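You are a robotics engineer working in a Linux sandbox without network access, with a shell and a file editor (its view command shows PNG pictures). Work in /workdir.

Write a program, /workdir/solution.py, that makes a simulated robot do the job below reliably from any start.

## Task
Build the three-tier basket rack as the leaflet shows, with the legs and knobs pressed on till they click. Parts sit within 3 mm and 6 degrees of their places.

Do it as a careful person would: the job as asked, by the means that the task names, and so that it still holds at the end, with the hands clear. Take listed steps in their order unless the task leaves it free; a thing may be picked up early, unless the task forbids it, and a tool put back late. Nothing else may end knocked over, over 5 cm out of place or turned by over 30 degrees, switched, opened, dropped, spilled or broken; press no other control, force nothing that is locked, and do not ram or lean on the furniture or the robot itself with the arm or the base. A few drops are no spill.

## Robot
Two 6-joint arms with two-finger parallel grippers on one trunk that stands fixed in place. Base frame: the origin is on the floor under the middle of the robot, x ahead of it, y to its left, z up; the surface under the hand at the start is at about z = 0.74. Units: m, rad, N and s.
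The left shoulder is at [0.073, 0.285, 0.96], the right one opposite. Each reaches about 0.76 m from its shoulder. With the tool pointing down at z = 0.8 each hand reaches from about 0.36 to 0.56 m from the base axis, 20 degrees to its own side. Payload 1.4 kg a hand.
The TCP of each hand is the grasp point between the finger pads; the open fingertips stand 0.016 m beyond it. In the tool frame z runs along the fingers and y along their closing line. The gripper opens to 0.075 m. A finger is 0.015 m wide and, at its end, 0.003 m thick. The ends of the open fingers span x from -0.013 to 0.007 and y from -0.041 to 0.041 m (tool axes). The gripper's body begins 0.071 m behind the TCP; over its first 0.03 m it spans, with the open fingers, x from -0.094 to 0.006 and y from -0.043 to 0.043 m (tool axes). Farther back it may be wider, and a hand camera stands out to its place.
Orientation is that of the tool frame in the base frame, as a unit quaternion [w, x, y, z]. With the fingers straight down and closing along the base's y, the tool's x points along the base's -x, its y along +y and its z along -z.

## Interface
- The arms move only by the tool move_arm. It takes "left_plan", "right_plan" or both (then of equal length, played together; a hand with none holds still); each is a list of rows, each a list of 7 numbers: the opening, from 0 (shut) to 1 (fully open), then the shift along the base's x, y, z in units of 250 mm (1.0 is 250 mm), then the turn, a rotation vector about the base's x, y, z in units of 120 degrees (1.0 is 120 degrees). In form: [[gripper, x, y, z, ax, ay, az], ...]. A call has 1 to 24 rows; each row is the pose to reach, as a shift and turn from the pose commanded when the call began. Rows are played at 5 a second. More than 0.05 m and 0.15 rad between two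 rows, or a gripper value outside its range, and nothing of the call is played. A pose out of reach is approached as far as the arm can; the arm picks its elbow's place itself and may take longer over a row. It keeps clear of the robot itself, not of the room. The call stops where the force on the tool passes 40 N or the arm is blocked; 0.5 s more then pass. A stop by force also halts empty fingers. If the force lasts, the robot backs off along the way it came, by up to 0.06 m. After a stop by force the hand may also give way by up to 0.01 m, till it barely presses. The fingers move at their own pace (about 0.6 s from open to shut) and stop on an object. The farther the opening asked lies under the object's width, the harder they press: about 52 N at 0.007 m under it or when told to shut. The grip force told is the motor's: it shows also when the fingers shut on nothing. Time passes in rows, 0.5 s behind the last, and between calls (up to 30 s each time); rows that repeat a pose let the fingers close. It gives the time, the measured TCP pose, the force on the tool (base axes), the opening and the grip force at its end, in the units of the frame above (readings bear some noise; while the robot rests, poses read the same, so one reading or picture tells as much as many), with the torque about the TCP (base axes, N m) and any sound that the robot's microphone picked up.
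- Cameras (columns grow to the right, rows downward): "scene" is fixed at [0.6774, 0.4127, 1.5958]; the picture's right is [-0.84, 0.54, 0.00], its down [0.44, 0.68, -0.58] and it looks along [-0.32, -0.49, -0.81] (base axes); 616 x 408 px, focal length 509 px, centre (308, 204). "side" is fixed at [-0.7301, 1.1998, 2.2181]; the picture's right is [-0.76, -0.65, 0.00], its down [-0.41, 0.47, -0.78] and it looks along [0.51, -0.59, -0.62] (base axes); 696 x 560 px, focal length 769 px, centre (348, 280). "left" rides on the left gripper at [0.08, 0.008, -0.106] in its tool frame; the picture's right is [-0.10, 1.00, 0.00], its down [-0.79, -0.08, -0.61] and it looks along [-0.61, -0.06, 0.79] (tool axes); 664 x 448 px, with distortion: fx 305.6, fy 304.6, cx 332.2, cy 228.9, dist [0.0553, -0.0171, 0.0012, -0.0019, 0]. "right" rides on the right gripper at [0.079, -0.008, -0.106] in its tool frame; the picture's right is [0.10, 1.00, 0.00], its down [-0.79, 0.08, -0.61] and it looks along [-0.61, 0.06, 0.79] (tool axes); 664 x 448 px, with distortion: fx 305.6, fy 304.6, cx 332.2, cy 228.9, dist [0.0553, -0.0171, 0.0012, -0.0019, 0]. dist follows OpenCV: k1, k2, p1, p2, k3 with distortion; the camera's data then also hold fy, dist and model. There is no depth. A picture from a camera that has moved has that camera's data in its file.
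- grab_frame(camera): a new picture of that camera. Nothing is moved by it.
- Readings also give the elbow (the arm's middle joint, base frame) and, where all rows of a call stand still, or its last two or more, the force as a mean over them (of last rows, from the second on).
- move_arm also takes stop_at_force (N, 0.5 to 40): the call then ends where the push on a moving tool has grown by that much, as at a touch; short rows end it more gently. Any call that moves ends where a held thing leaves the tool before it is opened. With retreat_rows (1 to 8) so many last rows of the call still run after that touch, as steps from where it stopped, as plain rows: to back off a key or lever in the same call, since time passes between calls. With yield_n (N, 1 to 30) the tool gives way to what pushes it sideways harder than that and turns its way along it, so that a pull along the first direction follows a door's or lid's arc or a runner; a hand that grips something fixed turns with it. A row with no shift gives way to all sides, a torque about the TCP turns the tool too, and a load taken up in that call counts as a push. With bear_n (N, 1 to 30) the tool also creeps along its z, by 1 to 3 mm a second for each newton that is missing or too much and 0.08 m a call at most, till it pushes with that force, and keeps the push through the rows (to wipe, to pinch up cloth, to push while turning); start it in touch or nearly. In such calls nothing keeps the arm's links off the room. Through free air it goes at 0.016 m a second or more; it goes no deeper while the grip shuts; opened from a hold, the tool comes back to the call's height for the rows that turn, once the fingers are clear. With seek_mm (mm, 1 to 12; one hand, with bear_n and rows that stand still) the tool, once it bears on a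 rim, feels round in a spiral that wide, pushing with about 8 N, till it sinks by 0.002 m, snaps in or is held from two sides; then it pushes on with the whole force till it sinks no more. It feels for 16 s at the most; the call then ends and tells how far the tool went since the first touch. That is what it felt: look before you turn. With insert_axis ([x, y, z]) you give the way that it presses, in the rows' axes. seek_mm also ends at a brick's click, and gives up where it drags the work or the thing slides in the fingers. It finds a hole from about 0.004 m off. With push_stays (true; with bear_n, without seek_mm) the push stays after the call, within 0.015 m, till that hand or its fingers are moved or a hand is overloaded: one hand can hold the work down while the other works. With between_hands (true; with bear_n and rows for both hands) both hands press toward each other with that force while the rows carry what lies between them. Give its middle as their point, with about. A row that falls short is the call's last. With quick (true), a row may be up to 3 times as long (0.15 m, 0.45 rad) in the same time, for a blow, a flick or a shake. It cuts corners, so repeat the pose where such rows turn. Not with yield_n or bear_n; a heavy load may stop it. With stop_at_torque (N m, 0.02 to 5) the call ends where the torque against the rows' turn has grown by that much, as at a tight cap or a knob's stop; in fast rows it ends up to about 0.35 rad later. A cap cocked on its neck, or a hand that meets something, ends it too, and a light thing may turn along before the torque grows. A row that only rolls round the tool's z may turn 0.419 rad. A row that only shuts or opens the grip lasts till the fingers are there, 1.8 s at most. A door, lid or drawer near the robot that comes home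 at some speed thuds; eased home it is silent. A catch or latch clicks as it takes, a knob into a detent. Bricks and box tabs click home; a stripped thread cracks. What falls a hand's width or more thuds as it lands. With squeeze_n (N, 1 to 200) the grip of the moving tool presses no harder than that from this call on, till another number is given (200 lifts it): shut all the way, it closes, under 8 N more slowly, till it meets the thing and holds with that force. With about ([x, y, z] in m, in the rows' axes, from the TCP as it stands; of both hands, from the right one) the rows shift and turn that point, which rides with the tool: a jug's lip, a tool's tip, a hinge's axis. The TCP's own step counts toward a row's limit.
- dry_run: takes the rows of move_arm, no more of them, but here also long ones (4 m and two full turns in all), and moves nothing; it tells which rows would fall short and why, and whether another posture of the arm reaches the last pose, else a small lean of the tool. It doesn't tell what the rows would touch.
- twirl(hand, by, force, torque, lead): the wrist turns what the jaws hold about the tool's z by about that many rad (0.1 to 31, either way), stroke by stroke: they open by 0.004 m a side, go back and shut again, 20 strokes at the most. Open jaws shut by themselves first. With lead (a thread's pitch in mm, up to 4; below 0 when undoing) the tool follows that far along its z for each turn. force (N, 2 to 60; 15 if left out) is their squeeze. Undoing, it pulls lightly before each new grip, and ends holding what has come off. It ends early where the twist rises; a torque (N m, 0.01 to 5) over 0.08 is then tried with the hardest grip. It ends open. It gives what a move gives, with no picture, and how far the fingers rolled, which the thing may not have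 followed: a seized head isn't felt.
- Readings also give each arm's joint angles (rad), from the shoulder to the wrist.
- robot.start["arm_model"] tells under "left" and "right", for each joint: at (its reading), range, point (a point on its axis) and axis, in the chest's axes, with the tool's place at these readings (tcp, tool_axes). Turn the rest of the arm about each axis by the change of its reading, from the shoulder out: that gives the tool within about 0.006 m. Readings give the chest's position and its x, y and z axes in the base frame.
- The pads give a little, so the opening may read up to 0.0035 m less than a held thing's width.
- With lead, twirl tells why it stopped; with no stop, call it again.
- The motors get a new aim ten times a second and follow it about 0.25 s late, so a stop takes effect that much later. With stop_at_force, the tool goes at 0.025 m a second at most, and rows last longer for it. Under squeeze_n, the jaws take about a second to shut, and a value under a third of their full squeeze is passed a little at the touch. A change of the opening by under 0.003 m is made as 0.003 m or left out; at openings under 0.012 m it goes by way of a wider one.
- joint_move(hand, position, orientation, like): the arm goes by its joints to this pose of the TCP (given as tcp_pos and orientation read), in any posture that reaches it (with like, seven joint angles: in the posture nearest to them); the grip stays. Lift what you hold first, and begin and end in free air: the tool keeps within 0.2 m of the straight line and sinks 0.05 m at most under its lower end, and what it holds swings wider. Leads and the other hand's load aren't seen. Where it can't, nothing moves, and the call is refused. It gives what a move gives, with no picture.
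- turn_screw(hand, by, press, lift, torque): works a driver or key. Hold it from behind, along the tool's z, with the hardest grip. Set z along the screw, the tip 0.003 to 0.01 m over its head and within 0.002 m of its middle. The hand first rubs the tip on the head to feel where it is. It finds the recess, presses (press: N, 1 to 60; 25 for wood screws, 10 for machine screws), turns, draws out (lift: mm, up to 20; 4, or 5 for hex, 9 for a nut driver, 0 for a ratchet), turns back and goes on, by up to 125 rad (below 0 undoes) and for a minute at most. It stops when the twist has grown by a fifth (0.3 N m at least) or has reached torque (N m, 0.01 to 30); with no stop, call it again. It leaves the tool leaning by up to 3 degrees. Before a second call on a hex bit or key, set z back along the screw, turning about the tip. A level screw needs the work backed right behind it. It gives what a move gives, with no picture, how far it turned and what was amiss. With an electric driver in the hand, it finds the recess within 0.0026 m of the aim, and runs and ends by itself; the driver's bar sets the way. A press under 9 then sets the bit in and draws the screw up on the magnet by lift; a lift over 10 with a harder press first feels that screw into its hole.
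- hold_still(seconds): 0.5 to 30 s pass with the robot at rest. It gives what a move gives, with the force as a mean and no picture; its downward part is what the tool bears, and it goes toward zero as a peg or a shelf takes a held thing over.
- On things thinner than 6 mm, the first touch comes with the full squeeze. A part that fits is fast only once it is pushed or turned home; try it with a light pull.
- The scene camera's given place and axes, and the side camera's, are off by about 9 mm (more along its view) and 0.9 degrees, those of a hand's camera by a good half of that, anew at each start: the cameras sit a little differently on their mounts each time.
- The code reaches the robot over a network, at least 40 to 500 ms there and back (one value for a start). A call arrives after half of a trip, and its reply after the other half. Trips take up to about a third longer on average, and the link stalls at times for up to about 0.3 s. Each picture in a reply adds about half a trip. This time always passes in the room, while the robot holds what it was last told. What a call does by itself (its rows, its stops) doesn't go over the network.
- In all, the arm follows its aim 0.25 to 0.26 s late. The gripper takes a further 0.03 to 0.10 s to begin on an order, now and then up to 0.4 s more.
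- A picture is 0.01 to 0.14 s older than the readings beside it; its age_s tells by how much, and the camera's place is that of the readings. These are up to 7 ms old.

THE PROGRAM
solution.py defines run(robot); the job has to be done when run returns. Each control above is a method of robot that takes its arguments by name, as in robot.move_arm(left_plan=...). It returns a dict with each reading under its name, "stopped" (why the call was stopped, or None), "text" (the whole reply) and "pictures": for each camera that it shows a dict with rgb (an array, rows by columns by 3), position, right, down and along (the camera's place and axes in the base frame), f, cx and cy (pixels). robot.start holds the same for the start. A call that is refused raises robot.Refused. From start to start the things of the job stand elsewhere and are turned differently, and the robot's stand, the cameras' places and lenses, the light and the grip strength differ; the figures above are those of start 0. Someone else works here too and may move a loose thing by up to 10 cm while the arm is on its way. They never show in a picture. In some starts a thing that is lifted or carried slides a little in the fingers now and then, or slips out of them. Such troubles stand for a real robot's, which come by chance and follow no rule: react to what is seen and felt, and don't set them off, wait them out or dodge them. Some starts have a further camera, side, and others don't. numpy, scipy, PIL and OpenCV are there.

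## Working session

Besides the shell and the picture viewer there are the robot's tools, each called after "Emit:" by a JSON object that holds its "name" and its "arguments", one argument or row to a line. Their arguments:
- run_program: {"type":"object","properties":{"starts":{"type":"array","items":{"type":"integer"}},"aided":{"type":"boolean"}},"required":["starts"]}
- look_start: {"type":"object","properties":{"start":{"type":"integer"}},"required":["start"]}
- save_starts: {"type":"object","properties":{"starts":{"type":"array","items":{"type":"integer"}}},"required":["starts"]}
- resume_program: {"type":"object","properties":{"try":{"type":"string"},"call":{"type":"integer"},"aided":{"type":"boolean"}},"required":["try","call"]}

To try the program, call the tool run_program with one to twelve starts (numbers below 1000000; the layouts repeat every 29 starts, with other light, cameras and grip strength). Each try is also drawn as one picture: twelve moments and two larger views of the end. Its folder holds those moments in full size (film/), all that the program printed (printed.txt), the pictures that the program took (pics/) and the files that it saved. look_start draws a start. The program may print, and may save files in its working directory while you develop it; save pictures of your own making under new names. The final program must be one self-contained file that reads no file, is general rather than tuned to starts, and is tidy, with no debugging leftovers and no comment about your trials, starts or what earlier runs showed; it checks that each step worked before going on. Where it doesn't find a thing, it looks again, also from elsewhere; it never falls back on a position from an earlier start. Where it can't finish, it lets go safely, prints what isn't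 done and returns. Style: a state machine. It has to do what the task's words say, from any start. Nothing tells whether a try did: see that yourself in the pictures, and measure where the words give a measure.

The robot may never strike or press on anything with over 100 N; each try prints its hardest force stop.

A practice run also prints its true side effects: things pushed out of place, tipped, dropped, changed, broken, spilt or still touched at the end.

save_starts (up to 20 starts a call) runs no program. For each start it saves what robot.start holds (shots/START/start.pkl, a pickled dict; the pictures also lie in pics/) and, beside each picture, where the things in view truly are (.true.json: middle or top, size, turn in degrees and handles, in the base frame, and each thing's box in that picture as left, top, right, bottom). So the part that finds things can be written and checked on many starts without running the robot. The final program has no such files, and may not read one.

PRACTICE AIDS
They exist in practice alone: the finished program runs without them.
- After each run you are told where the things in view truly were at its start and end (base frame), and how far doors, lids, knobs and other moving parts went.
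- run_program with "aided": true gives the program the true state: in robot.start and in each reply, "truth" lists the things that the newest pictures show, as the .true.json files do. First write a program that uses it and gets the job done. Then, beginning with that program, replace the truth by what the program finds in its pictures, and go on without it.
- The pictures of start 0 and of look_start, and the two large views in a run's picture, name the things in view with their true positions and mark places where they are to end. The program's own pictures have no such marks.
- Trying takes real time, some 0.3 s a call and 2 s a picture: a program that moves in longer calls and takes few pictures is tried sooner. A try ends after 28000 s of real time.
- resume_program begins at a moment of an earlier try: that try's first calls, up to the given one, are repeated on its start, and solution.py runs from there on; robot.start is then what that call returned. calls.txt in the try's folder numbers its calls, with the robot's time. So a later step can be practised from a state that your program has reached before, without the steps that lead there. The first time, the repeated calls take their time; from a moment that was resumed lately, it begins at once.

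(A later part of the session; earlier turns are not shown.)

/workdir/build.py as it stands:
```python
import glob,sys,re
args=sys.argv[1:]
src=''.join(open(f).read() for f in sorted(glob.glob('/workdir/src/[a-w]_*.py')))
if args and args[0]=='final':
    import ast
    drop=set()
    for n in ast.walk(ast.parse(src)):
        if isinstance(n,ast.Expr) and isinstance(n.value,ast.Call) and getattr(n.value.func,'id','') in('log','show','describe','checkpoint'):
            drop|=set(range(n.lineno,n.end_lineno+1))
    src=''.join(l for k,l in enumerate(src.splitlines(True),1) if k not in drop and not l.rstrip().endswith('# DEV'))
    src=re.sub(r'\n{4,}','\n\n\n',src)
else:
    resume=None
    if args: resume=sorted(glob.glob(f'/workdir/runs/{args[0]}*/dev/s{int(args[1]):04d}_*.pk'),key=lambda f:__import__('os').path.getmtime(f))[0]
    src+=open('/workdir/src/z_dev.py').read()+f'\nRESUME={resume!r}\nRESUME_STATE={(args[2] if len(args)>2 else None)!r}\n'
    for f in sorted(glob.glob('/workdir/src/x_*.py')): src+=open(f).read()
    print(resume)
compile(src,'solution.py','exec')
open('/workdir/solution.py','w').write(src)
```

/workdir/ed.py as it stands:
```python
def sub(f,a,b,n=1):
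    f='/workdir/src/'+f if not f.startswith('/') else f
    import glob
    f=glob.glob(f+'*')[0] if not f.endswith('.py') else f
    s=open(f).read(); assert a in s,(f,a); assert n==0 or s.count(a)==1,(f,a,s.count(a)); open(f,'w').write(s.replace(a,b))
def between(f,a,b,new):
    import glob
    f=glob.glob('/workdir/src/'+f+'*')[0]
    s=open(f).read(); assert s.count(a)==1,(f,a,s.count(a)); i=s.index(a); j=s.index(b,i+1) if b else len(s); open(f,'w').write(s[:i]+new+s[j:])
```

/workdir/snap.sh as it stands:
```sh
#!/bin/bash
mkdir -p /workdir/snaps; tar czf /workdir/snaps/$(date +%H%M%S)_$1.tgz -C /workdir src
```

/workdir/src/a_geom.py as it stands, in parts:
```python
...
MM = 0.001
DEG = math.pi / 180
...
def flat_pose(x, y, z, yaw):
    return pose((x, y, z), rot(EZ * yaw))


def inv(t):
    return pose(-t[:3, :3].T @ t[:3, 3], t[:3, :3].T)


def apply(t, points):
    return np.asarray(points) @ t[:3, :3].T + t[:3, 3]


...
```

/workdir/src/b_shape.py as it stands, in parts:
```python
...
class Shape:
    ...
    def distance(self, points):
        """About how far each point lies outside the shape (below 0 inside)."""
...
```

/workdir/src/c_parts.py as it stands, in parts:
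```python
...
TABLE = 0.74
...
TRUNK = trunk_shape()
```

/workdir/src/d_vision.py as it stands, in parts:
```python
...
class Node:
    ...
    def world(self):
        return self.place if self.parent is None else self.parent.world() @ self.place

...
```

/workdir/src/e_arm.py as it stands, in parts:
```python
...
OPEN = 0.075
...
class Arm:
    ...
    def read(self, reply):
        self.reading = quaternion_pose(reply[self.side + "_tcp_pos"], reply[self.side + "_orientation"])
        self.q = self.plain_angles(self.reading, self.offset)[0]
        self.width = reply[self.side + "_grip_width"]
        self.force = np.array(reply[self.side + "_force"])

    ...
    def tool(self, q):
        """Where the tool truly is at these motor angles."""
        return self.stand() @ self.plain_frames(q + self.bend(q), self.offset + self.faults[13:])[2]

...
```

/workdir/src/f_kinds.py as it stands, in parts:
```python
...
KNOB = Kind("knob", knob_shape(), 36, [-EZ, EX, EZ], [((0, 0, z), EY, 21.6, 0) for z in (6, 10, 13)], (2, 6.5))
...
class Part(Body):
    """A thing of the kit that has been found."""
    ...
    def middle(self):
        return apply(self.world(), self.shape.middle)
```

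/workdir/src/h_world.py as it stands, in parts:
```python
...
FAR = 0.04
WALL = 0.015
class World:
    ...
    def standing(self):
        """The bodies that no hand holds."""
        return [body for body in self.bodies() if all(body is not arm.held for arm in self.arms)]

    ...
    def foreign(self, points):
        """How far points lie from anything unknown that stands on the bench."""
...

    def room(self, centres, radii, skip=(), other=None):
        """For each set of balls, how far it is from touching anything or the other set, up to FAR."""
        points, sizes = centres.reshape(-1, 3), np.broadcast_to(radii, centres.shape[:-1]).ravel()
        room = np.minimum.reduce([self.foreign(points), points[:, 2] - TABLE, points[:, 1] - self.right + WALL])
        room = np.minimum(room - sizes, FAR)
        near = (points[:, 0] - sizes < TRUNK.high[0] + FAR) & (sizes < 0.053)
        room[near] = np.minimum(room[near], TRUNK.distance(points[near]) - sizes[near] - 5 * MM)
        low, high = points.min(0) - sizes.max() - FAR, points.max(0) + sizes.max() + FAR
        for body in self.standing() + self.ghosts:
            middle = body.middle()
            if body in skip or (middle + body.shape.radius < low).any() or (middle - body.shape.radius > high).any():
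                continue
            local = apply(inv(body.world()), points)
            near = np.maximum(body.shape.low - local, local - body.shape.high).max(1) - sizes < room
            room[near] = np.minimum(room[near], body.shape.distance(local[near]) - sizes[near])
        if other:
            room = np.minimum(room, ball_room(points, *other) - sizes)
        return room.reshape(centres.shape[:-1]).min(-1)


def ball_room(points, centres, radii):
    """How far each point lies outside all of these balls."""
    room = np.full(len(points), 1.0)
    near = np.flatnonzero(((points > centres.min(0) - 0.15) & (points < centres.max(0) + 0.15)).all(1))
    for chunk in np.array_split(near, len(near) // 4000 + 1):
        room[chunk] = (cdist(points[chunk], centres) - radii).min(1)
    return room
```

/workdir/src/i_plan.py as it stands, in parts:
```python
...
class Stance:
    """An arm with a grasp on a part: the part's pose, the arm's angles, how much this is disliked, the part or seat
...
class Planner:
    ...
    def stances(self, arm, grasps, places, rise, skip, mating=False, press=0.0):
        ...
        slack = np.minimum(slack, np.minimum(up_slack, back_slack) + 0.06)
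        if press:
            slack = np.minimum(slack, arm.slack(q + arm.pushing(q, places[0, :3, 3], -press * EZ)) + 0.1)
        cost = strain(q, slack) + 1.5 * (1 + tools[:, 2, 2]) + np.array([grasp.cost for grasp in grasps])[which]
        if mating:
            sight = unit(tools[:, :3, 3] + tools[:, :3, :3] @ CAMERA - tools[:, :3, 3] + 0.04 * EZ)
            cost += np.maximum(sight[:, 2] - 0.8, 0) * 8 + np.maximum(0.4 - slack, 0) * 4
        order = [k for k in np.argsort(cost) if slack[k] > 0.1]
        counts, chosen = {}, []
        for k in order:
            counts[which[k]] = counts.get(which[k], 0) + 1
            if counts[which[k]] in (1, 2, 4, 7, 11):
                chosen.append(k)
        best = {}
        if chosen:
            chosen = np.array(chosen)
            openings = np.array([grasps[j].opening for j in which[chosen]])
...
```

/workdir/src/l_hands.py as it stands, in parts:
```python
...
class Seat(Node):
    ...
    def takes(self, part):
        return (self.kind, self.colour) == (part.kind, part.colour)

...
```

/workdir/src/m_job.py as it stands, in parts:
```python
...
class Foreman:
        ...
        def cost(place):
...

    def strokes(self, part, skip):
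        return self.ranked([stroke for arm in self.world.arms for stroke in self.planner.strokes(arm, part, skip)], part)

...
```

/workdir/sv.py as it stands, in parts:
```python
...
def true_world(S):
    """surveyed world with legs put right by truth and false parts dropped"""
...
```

View /workdir/tmp/a.png

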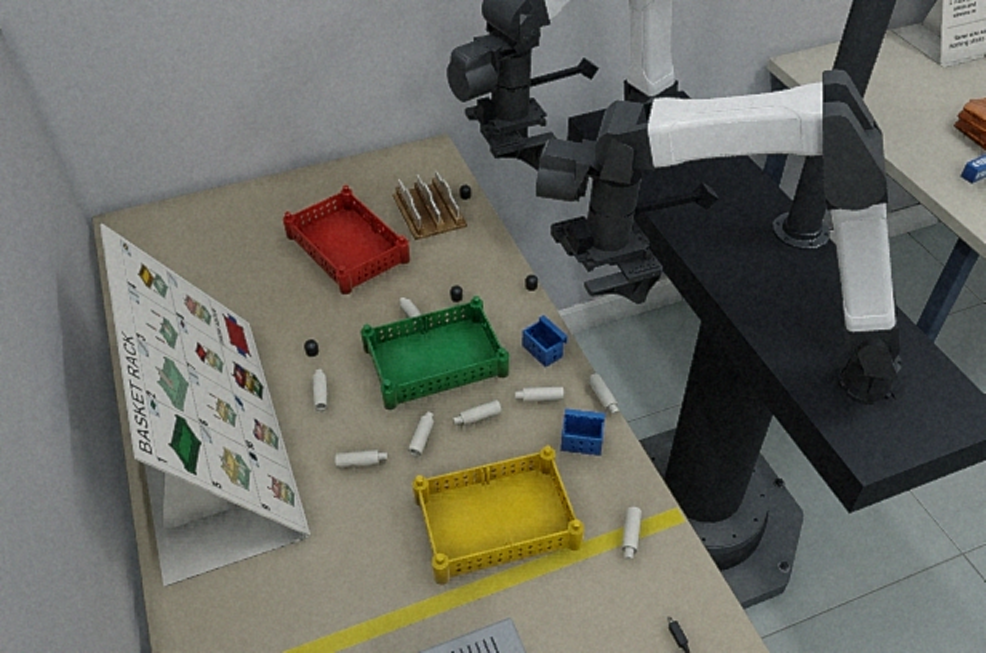

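```bash
cd /workdir && cat tmp/o1.txt tmp/o2.txt | tail -4; cat > t10.py <<'E'
exec(open('sv.py').read())
job=true_world(23); F=job.foreman; W=job.world
print([(g.tool[:3,3]*1e3//1,g.tool[:3,2].round(2)) for g in KNOB.grasps][::4], len(KNOB.grasps))
W.parts=[]; W.unknown[:]=False; W.field=None
for rest in KNOB.rests:
  for yaw in range(0,360,60):
    p=Part(KNOB,'black',flat_pose(.45,-.25,TABLE,yaw*DEG)@rest); t=F.takes(p)
    print(p.place[:3,2],p.place[2,3]-TABLE,len(t),[round(s.cost,1) for s in t[:4]])
E
python3 t10.py
```

```text
23 0 site [ 0.42 -0.08] aside 7 rake 20 pass 3 maxput 2.8 cpu 208  ['the right arm finds no free way', 'there is no way to bring a black knob to its place', 'Not done: black knob, blue cup, blue cup']
20 0 site [0.43 0.  ] aside 4 rake 4 pass 5 maxput 3.6 cpu 142  ['the left arm finds no free way']
18 0 site [ 0.46 -0.05] aside 6 rake 4 pass 2 maxput 4.1 cpu 183  []
[(array([-2.,  0., 12.]), array([ 0.,  0., -1.])), (array([ 1.,  0., 12.]), array([-0.45,  0.  , -0.89])), (array([ 4.,  0., 11.]), array([-0.81,  0.  , -0.59])), (array([1., 0., 8.]), array([-0.99,  0.  , -0.16])), (array([2., 0., 7.]), array([-0.99,  0.  ,  0.16])), (array([2., 0., 6.]), array([-0.89,  0.  ,  0.45])), (array([2., 0., 6.]), array([-0.71,  0.  ,  0.71])), (array([2., 0., 5.]), array([-0.45,  0.  ,  0.89])), (array([2., 0., 4.]), array([-0.16,  0.  ,  0.99])), (array([1., 0., 3.]), array([0.16, 0.  , 0.99])), (array([0., 0., 3.]), array([0.45, 0.  , 0.89])), (array([0., 0., 3.]), array([0.71, 0.  , 0.71])), (array([-1.,  0.,  3.]), array([0.89, 0.  , 0.45])), (array([-2.,  0.,  3.]), array([0.99, 0.  , 0.16])), (array([-3.,  0.,  4.]), array([ 0.99,  0.  , -0.16])), (array([-3.,  0.,  5.]), array([ 0.89,  0.  , -0.45])), (array([-3.,  0.,  5.]), array([ 0.71,  0.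  , -0.71])), (array([-3.,  0.,  7.]), array([ 0.31,  0.  , -0.95])), (array([-2.,  0., 16.]), array([ 0.,  0., -1.])), (array([ 0.,  0., 16.]), array([-0.31,  0.  , -0.95])), (array([ 2.,  0., 16.]), array([-0.59,  0.  , -0.81])), (array([ 4.,  0., 15.]), array([-0.81,  0.  , -0.59])), (array([ 5.,  0., 13.]), array([-0.95,  0.  , -0.31])), (array([ 6.,  0., 12.]), array([-1.,  0., -0.])), (array([6., 0., 9.]), array([-0.95,  0.  ,  0.31])), (array([6., 0., 7.]), array([-0.81,  0.  ,  0.59])), (array([5., 0., 5.]), array([-0.59,  0.  ,  0.81])), (array([3., 0., 4.]), array([-0.31,  0.  ,  0.95])), (array([2., 0., 3.]), array([-0.,  0.,  1.])), (array([-1.,  0.,  3.]), array([0.31, 0.  , 0.95])), (array([-3.,  0.,  3.]), array([0.59, 0.  , 0.81])), (array([-5.,  0.,  4.]), array([0.81, 0.  , 0.59])), (array([-6.,  0.,  6.]), array([0.95, 0.  , 0.31])), (array([-7.,  0.,  7.]), array([1., 0., 0.])), (array([-7.,  0., 10.]), array([ 0.95,  0.  , -0.31])), (array([-6.,  0., 14.]), array([ 0.59,  0.  , -0.81])), (array([-4.,  0., 15.]), array([ 0.31,  0.  , -0.95])), (array([-1.,  0., 19.]), array([-0.16,  0.  , -0.99])), (array([-1.,  0., 15.]), array([-0.71,  0.  , -0.71])), (array([ 0.,  0., 15.]), array([-0.89,  0.  , -0.45])), (array([ 1.,  0., 15.]), array([-0.99,  0.  , -0.16])), (array([ 2.,  0., 14.]), array([-0.99,  0.  ,  0.16])), (array([ 2.,  0., 13.]), array([-0.89,  0.  ,  0.45])), (array([ 2.,  0., 13.]), array([-0.71,  0.  ,  0.71])), (array([ 2.,  0., 12.]), array([-0.45,  0.  ,  0.89])), (array([ 2.,  0., 11.]), array([-0.16,  0.  ,  0.99])), (array([ 1.,  0., 10.]), array([0.16, 0.  , 0.99])), (array([ 0.,  0., 10.]), array([0.45, 0.  , 0.89])), (array([ 0.,  0., 10.]), array([0.71, 0.  , 0.71])), (array([-1.,  0., 10.]), array([0.89, 0.  , 0.45])), (array([-2.,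  0., 10.]), array([0.99, 0.  , 0.16])), (array([-3.,  0., 11.]), array([ 0.99,  0.  , -0.16])), (array([-3.,  0., 12.]), array([ 0.89,  0.  , -0.45])), (array([-3.,  0., 13.]), array([ 0.71,  0.  , -0.71])), (array([-3.,  0., 13.]), array([ 0.45,  0.  , -0.89])), (array([-3.,  0., 19.]), array([ 0.16,  0.  , -0.99]))] 221
[0. 0. 1.] 1.0800027538948598e-11 9 [np.float64(0.5), np.float64(0.6), np.float64(0.6), np.float64(0.7)]
[0. 0. 1.] 1.0800027538948598e-11 9 [np.float64(0.5), np.float64(0.6), np.float64(0.6), np.float64(0.7)]
[-0.  0.  1.] 1.0800027538948598e-11 9 [np.float64(0.5), np.float64(0.6), np.float64(0.6), np.float64(0.7)]
[-0.  0.  1.] 1.0800027538948598e-11 9 [np.float64(0.5), np.float64(0.6), np.float64(0.6), np.float64(0.7)]
[-0. -0.  1.] 1.0800027538948598e-11 9 [np.float64(0.5), np.float64(0.6), np.float64(0.6), np.float64(0.7)]
[ 0. -0.  1.] 1.0800027538948598e-11 9 [np.float64(0.5), np.float64(0.6), np.float64(0.6), np.float64(0.7)]
[1. 0. 0.] 0.010800000000000032 6 [np.float64(0.7), np.float64(0.7), np.float64(0.7), np.float64(1.0)]
[0.5  0.87 0.  ] 0.010800000000000032 6 [np.float64(0.8), np.float64(0.8), np.float64(0.8), np.float64(1.0)]
[-0.5   0.87  0.  ] 0.010800000000000032 12 [np.float64(0.8), np.float64(0.8), np.float64(0.8), np.float64(1.0)]
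[-1.  0.  0.] 0.010800000000000032 6 [np.float64(0.7), np.float64(0.7), np.float64(0.7), np.float64(1.0)]
[-0.5  -0.87  0.  ] 0.010800000000000032 6 [np.float64(0.8), np.float64(0.8), np.float64(0.8), np.float64(1.0)]
[ 0.5  -0.87  0.  ] 0.010800000000000032 12 [np.float64(0.8), np.float64(0.8), np.float64(0.8), np.float64(1.0)]
[ 0.  0. -1.] 0.023878462025973102 33 [np.float64(0.4), np.float64(0.4), np.float64(0.4), np.float64(0.4)]
[ 0.  0. -1.] 0.023878462025973102 33 [np.float64(0.4), np.float64(0.4), np.float64(0.4), np.float64(0.4)]
[-0.  0. -1.] 0.023878462025973102 33 [np.float64(0.4), np.float64(0.4), np.float64(0.4), np.float64(0.4)]
[-0.  0. -1.] 0.023878462025973102 33 [np.float64(0.4), np.float64(0.4), np.float64(0.4), np.float64(0.4)]
[-0. -0. -1.] 0.023878462025973102 33 [np.float64(0.4), np.float64(0.4), np.float64(0.4), np.float64(0.4)]
[ 0. -0. -1.] 0.023878462025973102 33 [np.float64(0.4), np.float64(0.4), np.float64(0.4), np.float64(0.4)]
```

```bash
cd /workdir && cat tmp/o1.txt tmp/o2.txt | tail -4; cat > t10.py <<'E'
exec(open('sv.py').read())
job=true_world(23); F=job.foreman; W=job.world
p=[p for p in W.parts if p.kind is KNOB and p.middle()[0]>.7][0]
W.parts=[]; W.unknown[:]=False; W.field=None
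print(p.place*1e3)
for x in (0.4,0.5,0.6):
    p.place[0,3]=x; t=F.takes(p); print(len(t),[round(s.cost,1) for s in t[:4]])
E
python3 t10.py; ps aux | grep sim.py | head; tail -3 tmp/sim_8_0.txt
```

```text
23 0 site [ 0.42 -0.08] aside 7 rake 20 pass 3 maxput 2.8 cpu 208  ['the right arm finds no free way', 'there is no way to bring a black knob to its place', 'Not done: black knob, blue cup, blue cup']
20 0 site [0.43 0.  ] aside 4 rake 4 pass 5 maxput 3.6 cpu 142  ['the left arm finds no free way']
18 0 site [ 0.46 -0.05] aside 6 rake 4 pass 2 maxput 4.1 cpu 183  []
[[   -0.     646.84  -762.62   748.46]
 [   -0.    -762.62  -646.84  -153.08]
 [-1000.       0.       0.     750.8 ]
 [    0.       0.       0.    1000.  ]]
6 [np.float64(0.7), np.float64(0.7), np.float64(0.7), np.float64(1.0)]
3 [np.float64(0.8), np.float64(0.8), np.float64(0.8)]
0 []
agent     6512  0.0  0.0   4320  2660 ?        S    08:26   0:00 grep sim.pytail: cannot open 'tmp/sim_8_0.txt' for reading: No such file or directory
```

```bash
cd /workdir && cat src/a_geom.py | sed -n 1,115p; sed -n 95,147p src/b_shape.py
```

```text
import itertools
import math

import cv2
import numpy as np
from scipy import ndimage
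from scipy.spatial import ConvexHull, cKDTree
from scipy.spatial.distance import cdist
from scipy.spatial.transform import Rotation

cv2.setNumThreads(1)
MM = 0.001
DEG = math.pi / 180
EX, EY, EZ = np.eye(3)


# ---------------------------------------------------------------- geometry

def unit(v):
    return v / np.maximum(np.linalg.norm(v, axis=-1, keepdims=True), 1e-12)


def cross(a, b):
    a, b = np.asarray(a), np.asarray(b)
    return np.stack([a[..., 1] * b[..., 2] - a[..., 2] * b[..., 1], a[..., 2] * b[..., 0] - a[..., 0] * b[..., 2],
                     a[..., 0] * b[..., 1] - a[..., 1] * b[..., 0]], -1)


def rot(v):
    """Rotation matrix of a rotation vector."""
    x, y, z = v
    angle = math.sqrt(x * x + y * y + z * z)
    if angle < 1e-12:
        return np.eye(3)
    k = np.array([[0, -z, y], [z, 0, -x], [-y, x, 0]]) / angle
    return np.eye(3) + math.sin(angle) * k + (1 - math.cos(angle)) * k @ k


def rotvec(r):
    """Rotation vector of a rotation matrix."""
    v = np.array([r[2, 1] - r[1, 2], r[0, 2] - r[2, 0], r[1, 0] - r[0, 1]]) / 2
    s, c = math.sqrt(v @ v), (r[0, 0] + r[1, 1] + r[2, 2] - 1) / 2
    if s < 1e-6:
        return v if c > 0 else Rotation.from_matrix(r).as_rotvec()
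    return v * (math.atan2(s, c) / s)


def pose(p=(0, 0, 0), r=None):
    t = np.eye(4)
    t[:3, 3] = p
    if r is not None:
        t[:3, :3] = r
    return t


def flat_pose(x, y, z, yaw):
    return pose((x, y, z), rot(EZ * yaw))


def inv(t):
    return pose(-t[:3, :3].T @ t[:3, 3], t[:3, :3].T)


def apply(t, points):
    return np.asarray(points) @ t[:3, :3].T + t[:3, 3]


def nudge(t, d):
    """Pose t shifted by d[:3] and turned about its own origin by d[3:], both in its parent's axes."""
    return pose(t[:3, 3] + d[:3], rot(d[3:]) @ t[:3, :3])


def gap(a, b):
    """The nudge that takes pose b to pose a."""
    return np.concatenate([a[:3, 3] - b[:3, 3], rotvec(a[:3, :3] @ b[:3, :3].T)])


def yaw_of(t):
    return math.atan2(t[1, 0], t[0, 0])


def wrap(angle, period=2 * math.pi):
    return (angle + period / 2) % period - period / 2


def angle_between(a, b):
    return math.atan2(np.linalg.norm(cross(a, b)), np.dot(a, b))


def turn_onto(a, b):
    """The least rotation that takes direction a to direction b."""
    return rot(unit(cross(a, b)) * angle_between(a, b))


def quaternion_pose(position, q):
    return pose(position, Rotation.from_quat([q[1], q[2], q[3], q[0]]).as_matrix())




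def turns(angle, axis):
    """Rotation matrices about the x, y or z axis (0, 1, 2) for an array of angles."""
    r = np.zeros(np.shape(angle) + (3, 3))
    i, j = (axis + 1) % 3, (axis + 2) % 3
    r[..., axis, axis] = 1
    r[..., i, i] = r[..., j, j] = np.cos(angle)
    r[..., j, i] = np.sin(angle)
    r[..., i, j] = -r[..., j, i]
    return r


def poses(positions, rotations):
    t = np.zeros(np.broadcast_shapes(np.shape(positions)[:-1], np.shape(rotations)[:-2]) + (4, 4))
    t[..., :3, :3], t[..., :3, 3], t[..., 3, 3] = rotations, positions, 1
    return t
        return points[ok], tangents[ok]

    def hit(self, eye, rays):
        """For each ray eye + t * ray, the least t at which it meets the shape (inf for none)."""
        first = np.full(len(rays), np.inf)
        to_middle = self.middle - eye
        miss = to_middle @ to_middle - (rays @ to_middle) ** 2 / (rays * rays).sum(1)
        near = np.flatnonzero(miss < self.radius ** 2)
        if not len(near):
            return first
        d = rays[near]
        best = np.full(len(d), np.inf)
        with np.errstate(divide="ignore", invalid="ignore"):
            for planes in self.hulls:
                rate = planes[:, :3] @ d.T
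                t = -(planes[:, :3] @ eye + planes[:, 3])[:, None] / rate
                enter, leave = np.where(rate < 0, t, 0).max(0), np.where(rate > 0, t, np.inf).min(0)
                best = np.where(enter < leave, np.minimum(best, enter), best)
            a = d[:, 0] ** 2 + d[:, 1] ** 2
            for x, y, z0, z1, radius in self.cylinders:
                ox, oy = eye[0] - x, eye[1] - y
                b = d[:, 0] * ox + d[:, 1] * oy
                root = np.sqrt(b * b - a * (ox * ox + oy * oy - radius * radius))
                t0, t1 = (z0 - eye[2]) / d[:, 2], (z1 - eye[2]) / d[:, 2]
                enter = np.maximum(np.maximum((-b - root) / a, np.minimum(t0, t1)), 0)
                leave = np.minimum((-b + root) / a, np.maximum(t0, t1))
                best = np.where(enter < leave, np.minimum(best, enter), best)
            for centre, radii in self.domes:
                o, e = (eye - centre) / radii, d / radii
                a, b = (e * e).sum(1), e @ o
                best = np.fmin(best, (-b - np.sqrt(b * b - a * (o @ o - 1))) / a)
        first[near] = best
        return first

    def distance(self, points):
        """About how far each point lies outside the shape (below 0 inside)."""
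        best = np.full(len(points), np.inf)
        for planes in self.hulls:
            depth = planes[:, :3] @ points.T + planes[:, 3:]
            most = depth.max(0)
            if len(planes) == 6:
                most = np.where(most > 0, np.sqrt((np.maximum(depth, 0) ** 2).sum(0)), most)
            best = np.minimum(best, most)
        for x, y, z0, z1, radius in self.cylinders:
            across = np.hypot(points[:, 0] - x, points[:, 1] - y) - radius
            along = np.maximum(z0 - points[:, 2], points[:, 2] - z1)
            best = np.minimum(best, np.where((across > 0) & (along > 0), np.hypot(across, along),
                                             np.maximum(across, along)))
        for centre, radii in self.domes:
            best = np.minimum(best, (np.linalg.norm((points - centre) / radii, axis=1) - 1) * radii[2])
        return best
```

```bash
cd /workdir && cat > e1.py <<'E'
from ed import *
between('h_','    def room(self, centres','\n\ndef ball_room',"""    def room(self, centres, radii, skip=(), other=None, far=FAR):
        \"\"\"For each set of balls, how far it is from touching anything or the other balls, up to far.\"\"\"
        sets = centres.reshape(-1, len(radii), 3)
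        rooms = np.minimum((np.minimum(sets[..., 2] - TABLE, sets[..., 1] - self.right + WALL) - radii).min(1), far)
        clear = rooms > -5 * MM
        if clear.any():
            points, sizes = sets[clear].reshape(-1, 3), np.tile(radii, clear.sum())
            room = np.minimum(self.foreign(points) - sizes, np.repeat(rooms[clear], len(radii)))
            lows, highs = (np.ascontiguousarray(points.T) + sign * (sizes + np.maximum(room, 0)) for sign in (-1, 1))
            near = (lows[0] < TRUNK.high[0] + 5 * MM) & (sizes < 0.053)
            room[near] = np.minimum(room[near], TRUNK.distance(points[near]) - sizes[near] - 5 * MM)
            for body in self.standing() + self.ghosts:
                if body not in skip:
                    place = body.world()
                    middle, half = apply(place, body.shape.middle), np.abs(place[:3, :3]) @ (body.shape.high - body.shape.low) / 2
                    near = np.flatnonzero(((lows < (middle + half)[:, None]) & (highs > (middle - half)[:, None])).all(0))
                    if len(near):
                        room[near] = np.minimum(room[near], body.shape.distance(apply(inv(place), points[near])) - sizes[near])
            if other:
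                room = np.minimum(room, ball_room(points, *other, far + radii.max()) - sizes)
            rooms[clear] = room.reshape(-1, len(radii)).min(1)
        return rooms.reshape(centres.shape[:-2])
""")
between('h_','def ball_room',None,"""def ball_room(points, centres, radii, far=0.1):
    \"\"\"How far each point lies outside all of these balls, up to far.\"\"\"
    room, reach = np.full(len(points), far), far + radii[:, None]
    near = np.arange(len(points))
    for axis, (low, high) in enumerate(zip((centres - reach).min(0), (centres + reach).max(0))):
        near = near[(points[near, axis] > low) & (points[near, axis] < high)]
    for chunk in np.array_split(near, len(near) // 4000 + 1):
        room[chunk] = np.minimum((cdist(points[chunk], centres) - radii).min(1), far)
    return room
""")
between('i_',"        counts, chosen = {}, []","    def strokes(self","""        queues, best = {}, {}
        for k in order:
            queues.setdefault(which[k], []).append(k)
        parked = arm.other.balls(arm.other.parking, OPEN)
        for rank in (0, 1, 3, 6, 10):
            chosen = np.array([queue[rank] for j, queue in queues.items()
                               if len(queue) > rank and (j not in best or cost[queue[rank]] + 0.15 < best[j].cost)], int)
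            openings, room = np.array([grasps[j].opening for j in which[chosen]]), np.full(len(chosen), 0.02)
            for angles, spare in ((q, 0), ((2 * q + back) / 3, 1 * MM), (back, 6 * MM), (up, 1 * MM)):
                ok = room > 1.5 * MM
                if ok.any():
                    balls = arm.balls(angles[chosen[ok]], openings[ok])
                    room[ok] = np.minimum(room[ok], self.world.room(*balls, skip, parked, 0.02 + spare) - spare)
            for k, clear in zip(chosen, room):
                total = cost[k] + 1.2 * MM / max(clear, MM) - 0.03
                if clear > 1.5 * MM and total < (best[which[k]].cost if which[k] in best else np.inf):
                    best[which[k]] = Stance(arm, grasps[which[k]], places[spin[k]], q[k], total, (back[k], up[k]))
        return sorted(best.values(), key=lambda stance: stance.cost)

""")
E
python3 e1.py; grep -n "middle" src/b_shape.py | head -3; (CAP=200 python3 -m cProfile -o tmp/p8.prof sim.py '[8]' > tmp/o1.txt 2>&1 & CAP=200 python3 sim.py '[24]' > tmp/o2.txt 2>&1; wait; cat tmp/o1.txt tmp/o2.txt); for s in 8 24; do grep 'PLAN\|PRINT\|site' tmp/sim_${s}_0.txt | cut -c1-150 | tail -n +15 | head -20; done; python3 -c "
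import pstats; pstats.Stats('tmp/p8.prof').sort_stats('tottime').print_stats(12)" | cut -c1-130 | tail -16
```

```text
70:        self.middle = (self.low + self.high) / 2
71:        self.radius = np.linalg.norm(self.high - self.middle)
100:        to_middle = self.middle - eye
8 0 site [ 0.46 -0.02] aside 3 rake 4 pass 2 maxput 3.6 cpu 19  []
24 0 site [ 0.46 -0.03] aside 6 rake 3 pass 5 maxput 1.8 cpu 18  []
[29 0s 12c] PLAN white divider r c0.5 at[ 425. -478.  783.] tilt27 ->  SEAT r c0.4 at[456. -16. 882.] tilt27 grasp [-4.  0. 35.] [ 0.45  0.   -0.89]
[29 0s 13c] PLAN white leg r c1.0 at[ 503. -283.  760.] tilt27 ->  SEAT r c1.2 at[ 510. -109.  935.] tilt63 grasp [-11.   0.  52.] [ 0.89  0.   -0.45]
[29 0s 13c] PLAN white leg l c0.6 at[445. 304. 760.] tilt0 -> pass l c0.5 at[360.  51. 930.] tilt30 r c0.5 at[330.  43. 927.] tilt63 -> SEAT r c0.6 at
[29 0s 14c] PLAN white leg r c1.1 at[ 460. -295.  760.] tilt27 ->  SEAT r c1.4 at[393.  67. 896.] tilt63 grasp [-11.   0.  13.] [ 0.89  0.   -0.45]
[29 0s 15c] PLAN white leg l c0.6 at[509. 225. 760.] tilt0 -> pass l c0.3 at[437. 187. 851.] tilt47 r c0.8 at[408. 172. 851.] tilt80 -> SEAT r c0.2 at
[29 0s 15c] PLAN red basket r c0.9 at[ 702. -359.  770.] tilt45 ->  SEAT r c1.6 at[456.  77. 973.] tilt45 grasp [93.  3. 30.] [ 0.   -0.71 -0.71]
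[29 0s 16c] PLAN white divider r c0.7 at[ 461. -484.  783.] tilt36 ->  SEAT r c0.5 at[456. -16. 983.] tilt36 grasp [ 3.  0. 35.] [-0.59  0.   -0.81]
[29 0s 17c] PLAN black knob r c0.9 at[ 549. -260.  759.] tilt36 ->  SEAT r c0.7 at[ 513. -108. 1003.] tilt36 grasp [-8.  0. 19.] [ 0.59  0.   -0.81]
[29 0s 17c] PLAN black knob l c1.1 at[346. -97. 758.] tilt45 ->  SEAT l c0.9 at[ 512.   79. 1002.] tilt45 grasp [-9.  0. 18.] [ 0.71  0.   -0.71]
[29 0s 18c] PLAN black knob r c0.7 at[ 549. -308.  760.] tilt27 ->  SEAT r c0.6 at[ 394. -109. 1004.] tilt27 grasp [-7.  0. 20.] [ 0.45  0.   -0.89]
[29 0s 18c] PLAN black knob r c0.9 at[ 436. -250.  759.] tilt36 ->  SEAT r c0.7 at[ 395.   69. 1003.] tilt36 grasp [-8.  0. 19.] [ 0.59  0.   -0.81]
[29 0s 18c] PLAN blue cup r c0.9 at[ 641. -150.  765.] tilt45 ->  SEAT r c1.5 at[ 460. -134.  968.] tilt45 grasp [ 0. -6. 25.] [ 0.    0.71 -0.71]
[29 0s 19c] PLAN blue cup r c0.7 at[ 369. -165.  767.] tilt36 ->  spot r c0.8 at[ 396. -211.  767.] tilt36 grasp [  3. -17.  27.] [-0.59  0.   -0.81]
[29 0s 19c] PLAN blue cup l c1.1 at[ 407. -208.  765.] tilt45 ->  SEAT l c1.0 at[460. 103. 968.] tilt45 grasp [ 0. -6. 25.] [ 0.    0.71 -0.71]
[29 0s 20c] PRINT The rack is built.
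[61 0s 10c] PLAN yellow basket l c0.7 at[652. 325. 771.] tilt27 ->  SEAT l c0.6 at[456.  62. 872.] tilt27 grasp [93.  3. 31.] [ 0.   -0.45 -0.89]
[61 0s 11c] PLAN white divider r c0.5 at[ 494. -300.  784.] tilt18 ->  SEAT r c0.4 at[457. -31. 883.] tilt18 grasp [-3.  0. 36.] [ 0.31  0.   -0.95]
[61 0s 11c] PLAN white leg l c0.6 at[358. 278. 760.] tilt9 -> pass l c0.2 at[366. 178. 851.] tilt31 r c0.5 at[352. 153. 860.] tilt64 -> SEAT r c0.3 at
[61 0s 12c] PLAN white leg l c0.6 at[358. 174. 760.] tilt9 -> pass l c0.3 at[ 336. -122.  846.] tilt64 r c0.9 at[ 345. -156.  843.] tilt53 -> SEAT r c
[61 0s 13c] PLAN white leg l c0.7 at[539. 424. 760.] tilt9 -> pass l c0.1 at[367. 193. 833.] tilt33 r c0.6 at[342. 176. 839.] tilt66 -> SEAT r c0.3 at
[61 0s 14c] PLAN white leg l c1.4 at[646. 100. 757.] tilt36 ->  spot l c1.6 at[528. 271. 757.] tilt36 grasp [ 7.  0. 57.] [-0.81  0.   -0.59]
[61 0s 14c] PLAN white leg l c1.0 at[528. 284. 760.] tilt27 ->  SEAT l c1.2 at[ 393. -113.  926.] tilt63 grasp [-11.   0.  43.] [ 0.89  0.   -0.45]
[61 0s 15c] PLAN red basket r c1.0 at[ 708. -391.  770.] tilt45 -> pass r c0.2 at[347. 122. 856.] tilt74 l c0.2 at[345. 255. 912.] tilt43 -> SEAT l c0
[61 0s 16c] PLAN white divider r c0.8 at[ 529. -307.  783.] tilt36 ->  SEAT r c0.5 at[456. -31. 983.] tilt36 grasp [ 3.  0. 35.] [-0.59  0.   -0.81]
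[61 0s 16c] PLAN black knob r c0.9 at[ 586. -244.  759.] tilt36 ->  SEAT r c0.7 at[ 513. -123. 1003.] tilt36 grasp [-8.  0. 19.] [ 0.59  0.   -0.81]
[61 0s 16c] PLAN black knob r c1.1 at[ 462. -195.  758.] tilt45 ->  SEAT r c1.0 at[ 513.   54. 1002.] tilt45 grasp [-9.  0. 18.] [ 0.71  0.   -0.71]
[61 0s 17c] PLAN black knob r c0.7 at[ 609. -383.  760.] tilt27 ->  SEAT r c0.6 at[ 394. -124. 1004.] tilt27 grasp [-7.  0. 20.] [ 0.45  0.   -0.89]
[61 0s 18c] PLAN black knob r c1.0 at[358.   4. 761.] tilt36 ->  spot r c1.4 at[406. 174. 761.] tilt36 grasp [ 3.  0. 21.] [-0.59  0.   -0.81]
[61 0s 19c] PLAN black knob l c0.7 at[404. 175. 760.] tilt27 ->  SEAT l c0.6 at[ 394.   63. 1004.] tilt27 grasp [-7.  0. 20.] [ 0.45  0.   -0.89]
[61 0s 19c] PLAN blue cup l c0.9 at[453. 261. 768.] tilt18 ->  SEAT l c1.1 at[457.  99. 970.] tilt18 grasp [  2. -17.  28.] [-0.31  0.   -0.95]
[61 0s 19c] PLAN blue cup r c0.5 at[ 380. -235.  766.] tilt36 ->  SEAT r c1.8 at[ 459. -149.  968.] tilt36 grasp [ 0. -6. 26.] [ 0.    0.59 -0.81]
[61 0s 19c] PRINT The rack is built.

   ncalls  tottime  percall  cumtime  percall filename:lineno(function)
    35223    3.296    0.000    3.771    0.000 /workdir/src/b_shape.py:129(distance)
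     9232    2.049    0.000   10.379    0.001 /workdir/src/h_world.py:91(room)
    10585    1.264    0.000    1.264    0.000 {built-in method scipy.ndimage._nd_image.geometric_transform}
   601056    1.111    0.000    1.111    0.000 {method 'reduce' of 'numpy.ufunc' objects}
      758    1.074    0.001   11.018    0.015 /workdir/src/i_plan.py:68(stances)
   177890    0.795    0.000    0.813    0.000 /workdir/src/a_geom.py:64(apply)
     5592    0.714    0.000    0.931    0.000 /workdir/src/e_arm.py:88(plain_angles)
    13382    0.666    0.000    1.004    0.000 /workdir/src/e_arm.py:35(gripper_balls)
    12712    0.491    0.000    1.040    0.000 /workdir/src/e_arm.py:76(plain_frames)
     8766    0.431    0.000    0.866    0.000 /workdir/src/h_world.py:115(ball_room)
    10585    0.402    0.000    1.885    0.000 /workdir/src/h_world.py:65(foreign)
    10166    0.355    0.000    2.985    0.000 /workdir/src/e_arm.py:146(balls)
```

```bash
cd /workdir && (CAP=100 python3 sim.py 'range(0,29,2)' > tmp/o1.txt 2>&1 & CAP=100 python3 sim.py 'range(1,29,2)' > tmp/o2.txt 2>&1; wait; cat tmp/o1.txt tmp/o2.txt | sort -n | cut -c1-260)
```

```text
0 0 site [0.42 0.  ] aside 4 rake 0 pass 2 maxput 1.3 cpu 19  []
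1 0 site [ 0.45 -0.06] aside 3 rake 1 pass 3 maxput 2.8 cpu 16  []
2 0 site [ 0.47 -0.03] aside 2 rake 0 pass 5 maxput 1.2 cpu 14  []
3 0 site [ 0.44 -0.08] aside 3 rake 0 pass 5 maxput 3.1 cpu 17  []
4 0 site [ 0.47 -0.08] aside 3 rake 0 pass 4 maxput 2.7 cpu 15  []
5 0 site [0.43 0.02] aside 6 rake 0 pass 5 maxput 1.9 cpu 18  []
6 0 site [ 0.43 -0.08] aside 3 rake 0 pass 3 maxput 1.2 cpu 15  []
7 0 site [ 0.47 -0.07] aside 3 rake 0 pass 4 maxput 1.3 cpu 17  []
8 0 site [ 0.46 -0.02] aside 3 rake 4 pass 2 maxput 3.6 cpu 15  []
9 0 site [ 0.44 -0.06] aside 7 rake 0 pass 4 maxput 1.4 cpu 18  []
10 0 site [ 0.45 -0.03] aside 3 rake 1 pass 4 maxput 3.1 cpu 23  ['there is no way to bring a blue cup to its place', 'Not done: blue cup']
11 0 site [0.43 0.  ] aside 5 rake 3 pass 5 maxput 2.7 cpu 18  []
12 0 site [0.46 0.04] aside 2 rake 0 pass 3 maxput 1.4 cpu 13  []
13 0 site [ 0.46 -0.07] aside 7 rake 1 pass 1 maxput 1.3 cpu 18  []
14 0 site [ 0.43 -0.03] aside 11 rake 1 pass 3 maxput 1.4 cpu 24  ['there is no way to bring a blue cup to its place']
15 0 site [ 0.45 -0.08] aside 4 rake 0 pass 4 maxput 1.3 cpu 17  []
16 0 site [ 0.46 -0.06] aside 3 rake 1 pass 4 maxput 1.2 cpu 17  []
17 0 site [ 0.47 -0.03] aside 5 rake 2 pass 2 maxput 1.3 cpu 15  []
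18 0 site [ 0.46 -0.05] aside 6 rake 4 pass 2 maxput 3.0 cpu 19  []
19 0 site [0.44 0.03] aside 3 rake 0 pass 4 maxput 3.0 cpu 16  []
20 0 site [0.43 0.  ] aside 4 rake 4 pass 4 maxput 3.6 cpu 16  []
21 0 site [ 0.43 -0.05] aside 4 rake 0 pass 4 maxput 1.2 cpu 15  []
22 0 site [0.43 0.03] aside 3 rake 0 pass 4 maxput 1.3 cpu 15  []
23 0 site [ 0.42 -0.08] aside 3 rake 9 pass 2 maxput 3.5 cpu 16  []
24 0 site [ 0.46 -0.03] aside 6 rake 3 pass 5 maxput 1.8 cpu 18  []
25 0 site [ 0.45 -0.08] aside 7 rake 1 pass 4 maxput 1.3 cpu 18  []
26 0 site [ 0.44 -0.03] aside 4 rake 0 pass 4 maxput 1.6 cpu 14  []
27 0 site [0.43 0.01] aside 5 rake 0 pass 5 maxput 1.4 cpu 14  []
28 0 site [ 0.41 -0.06] aside 5 rake 1 pass 6 maxput 1.2 cpu 16  []
```

```bash
cd /workdir && ./snap.sh planner2 && python3 build.py && for s in 10 14; do grep 'PLAN\|PRINT\|site' tmp/sim_${s}_0.txt | cut -c1-150 | tail -n 16 | uniq -f3; echo; done
```

```text
None
[26 0s 95c] PLAN black knob r c0.8 at[ 351. -247.  760.] tilt27 ->  SEAT r c0.6 at[ 384. -124. 1004.] tilt27 grasp [-7.  0. 20.] [ 0.45  0.   -0.89]
[26 0s 95c] PLAN black knob r c1.0 at[ 518. -187.  759.] tilt36 ->  SEAT r c0.7 at[ 385.   54. 1003.] tilt36 grasp [-8.  0. 19.] [ 0.59  0.   -0.81]
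[26 0s 96c] PLAN blue cup r c0.9 at[322.   6. 768.] tilt18 ->  SEAT r c3.1 at[ 450. -145.  970.] tilt18 grasp [ 0. -2. 28.] [ 0.    0.31 -0.95]
[26 0s 97c] PRINT there is no way to bring a blue cup to its place
[26 0s 102c] PRINT Not done: blue cup

[33 0s 131c] PLAN white leg r c2.4 at[ 677. -236.  757.] tilt36 -> pass r c0.4 at[345. 171. 898.] tilt81 l c0.5 at[368. 197. 924.] tilt43 -> SEAT l c0
[33 0s 132c] PLAN red basket r c0.8 at[ 706. -375.  770.] tilt45 ->  SEAT r c0.9 at[426.  63. 973.] tilt45 grasp [93.  3. 30.] [ 0.   -0.71 -0.71]
[33 0s 132c] PLAN white divider r c0.7 at[ 483. -535.  783.] tilt36 ->  SEAT r c0.5 at[426. -30. 983.] tilt36 grasp [-4.  0. 35.] [ 0.59  0.   -0.81]
[33 0s 132c] PLAN black knob r c0.7 at[ 430. -413.  760.] tilt27 ->  SEAT r c0.6 at[ 484. -123. 1004.] tilt27 grasp [-7.  0. 20.] [ 0.45  0.   -0.89]
[33 0s 133c] PLAN black knob l c1.2 at[ 374. -248.  758.] tilt45 ->  SEAT l c0.9 at[ 482.   64. 1002.] tilt45 grasp [-9.  0. 18.] [ 0.71  0.   -0.71]
[33 0s 133c] PLAN black knob r c0.7 at[ 445. -268.  760.] tilt27 ->  SEAT r c0.6 at[ 364. -124. 1004.] tilt27 grasp [-7.  0. 20.] [ 0.45  0.   -0.89]
[33 0s 133c] PLAN black knob r c0.7 at[ 640. -331.  760.] tilt27 ->  SEAT r c0.7 at[ 366.   55. 1004.] tilt27 grasp [-7.  0. 20.] [ 0.45  0.   -0.89]
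[33 0s 133c] PLAN blue cup r c0.6 at[ 422. -342.  768.] tilt18 ->  SEAT r c0.4 at[ 427. -160.  970.] tilt18 grasp [ -3. -17.  28.] [ 0.31  0.   -0.95]
[33 0s 134c] PLAN blue cup r c0.4 at[ 605. -199.  767.] tilt18 ->  spot r c0.4 at[ 400. -244.  767.] tilt18 grasp [ 0.  0. 27.] [ 0.   -0.31 -0.95]
[33 0s 135c] PLAN blue cup r c0.4 at[ 400. -244.  767.] tilt18 ->  spot r c0.3 at[ 407. -250.  767.] tilt18 grasp [ 0.  0. 27.] [ 0.   -0.31 -0.95]
[33 0s 136c] PLAN blue cup r c0.2 at[ 407. -250.  768.] tilt0 ->  spot r c0.2 at[ 396. -270.  768.] tilt0 grasp [ 0.  0. 28.] [ 0.  0. -1.]
[33 0s 136c] PLAN blue cup r c0.3 at[ 396. -271.  767.] tilt18 ->  spot r c0.4 at[ 403. -241.  767.] tilt18 grasp [ 0.  0. 27.] [ 0.   -0.31 -0.95]
[33 0s 137c] PRINT there is no way to bring a blue cup to its place
[33 0s 137c] PLAN blue cup r c0.4 at[ 404. -237.  768.] tilt18 ->  spot r c0.3 at[ 382. -250.  768.] tilt18 grasp [ 0. -3. 28.] [ 0.   -0.31 -0.95]
[33 0s 137c] PLAN blue cup l c0.8 at[ 380. -249.  765.] tilt45 ->  SEAT l c0.9 at[429.  88. 968.] tilt45 grasp [ 0. -6. 25.] [ 0.    0.71 -0.71]
[33 0s 139c] PRINT The rack is built.
```

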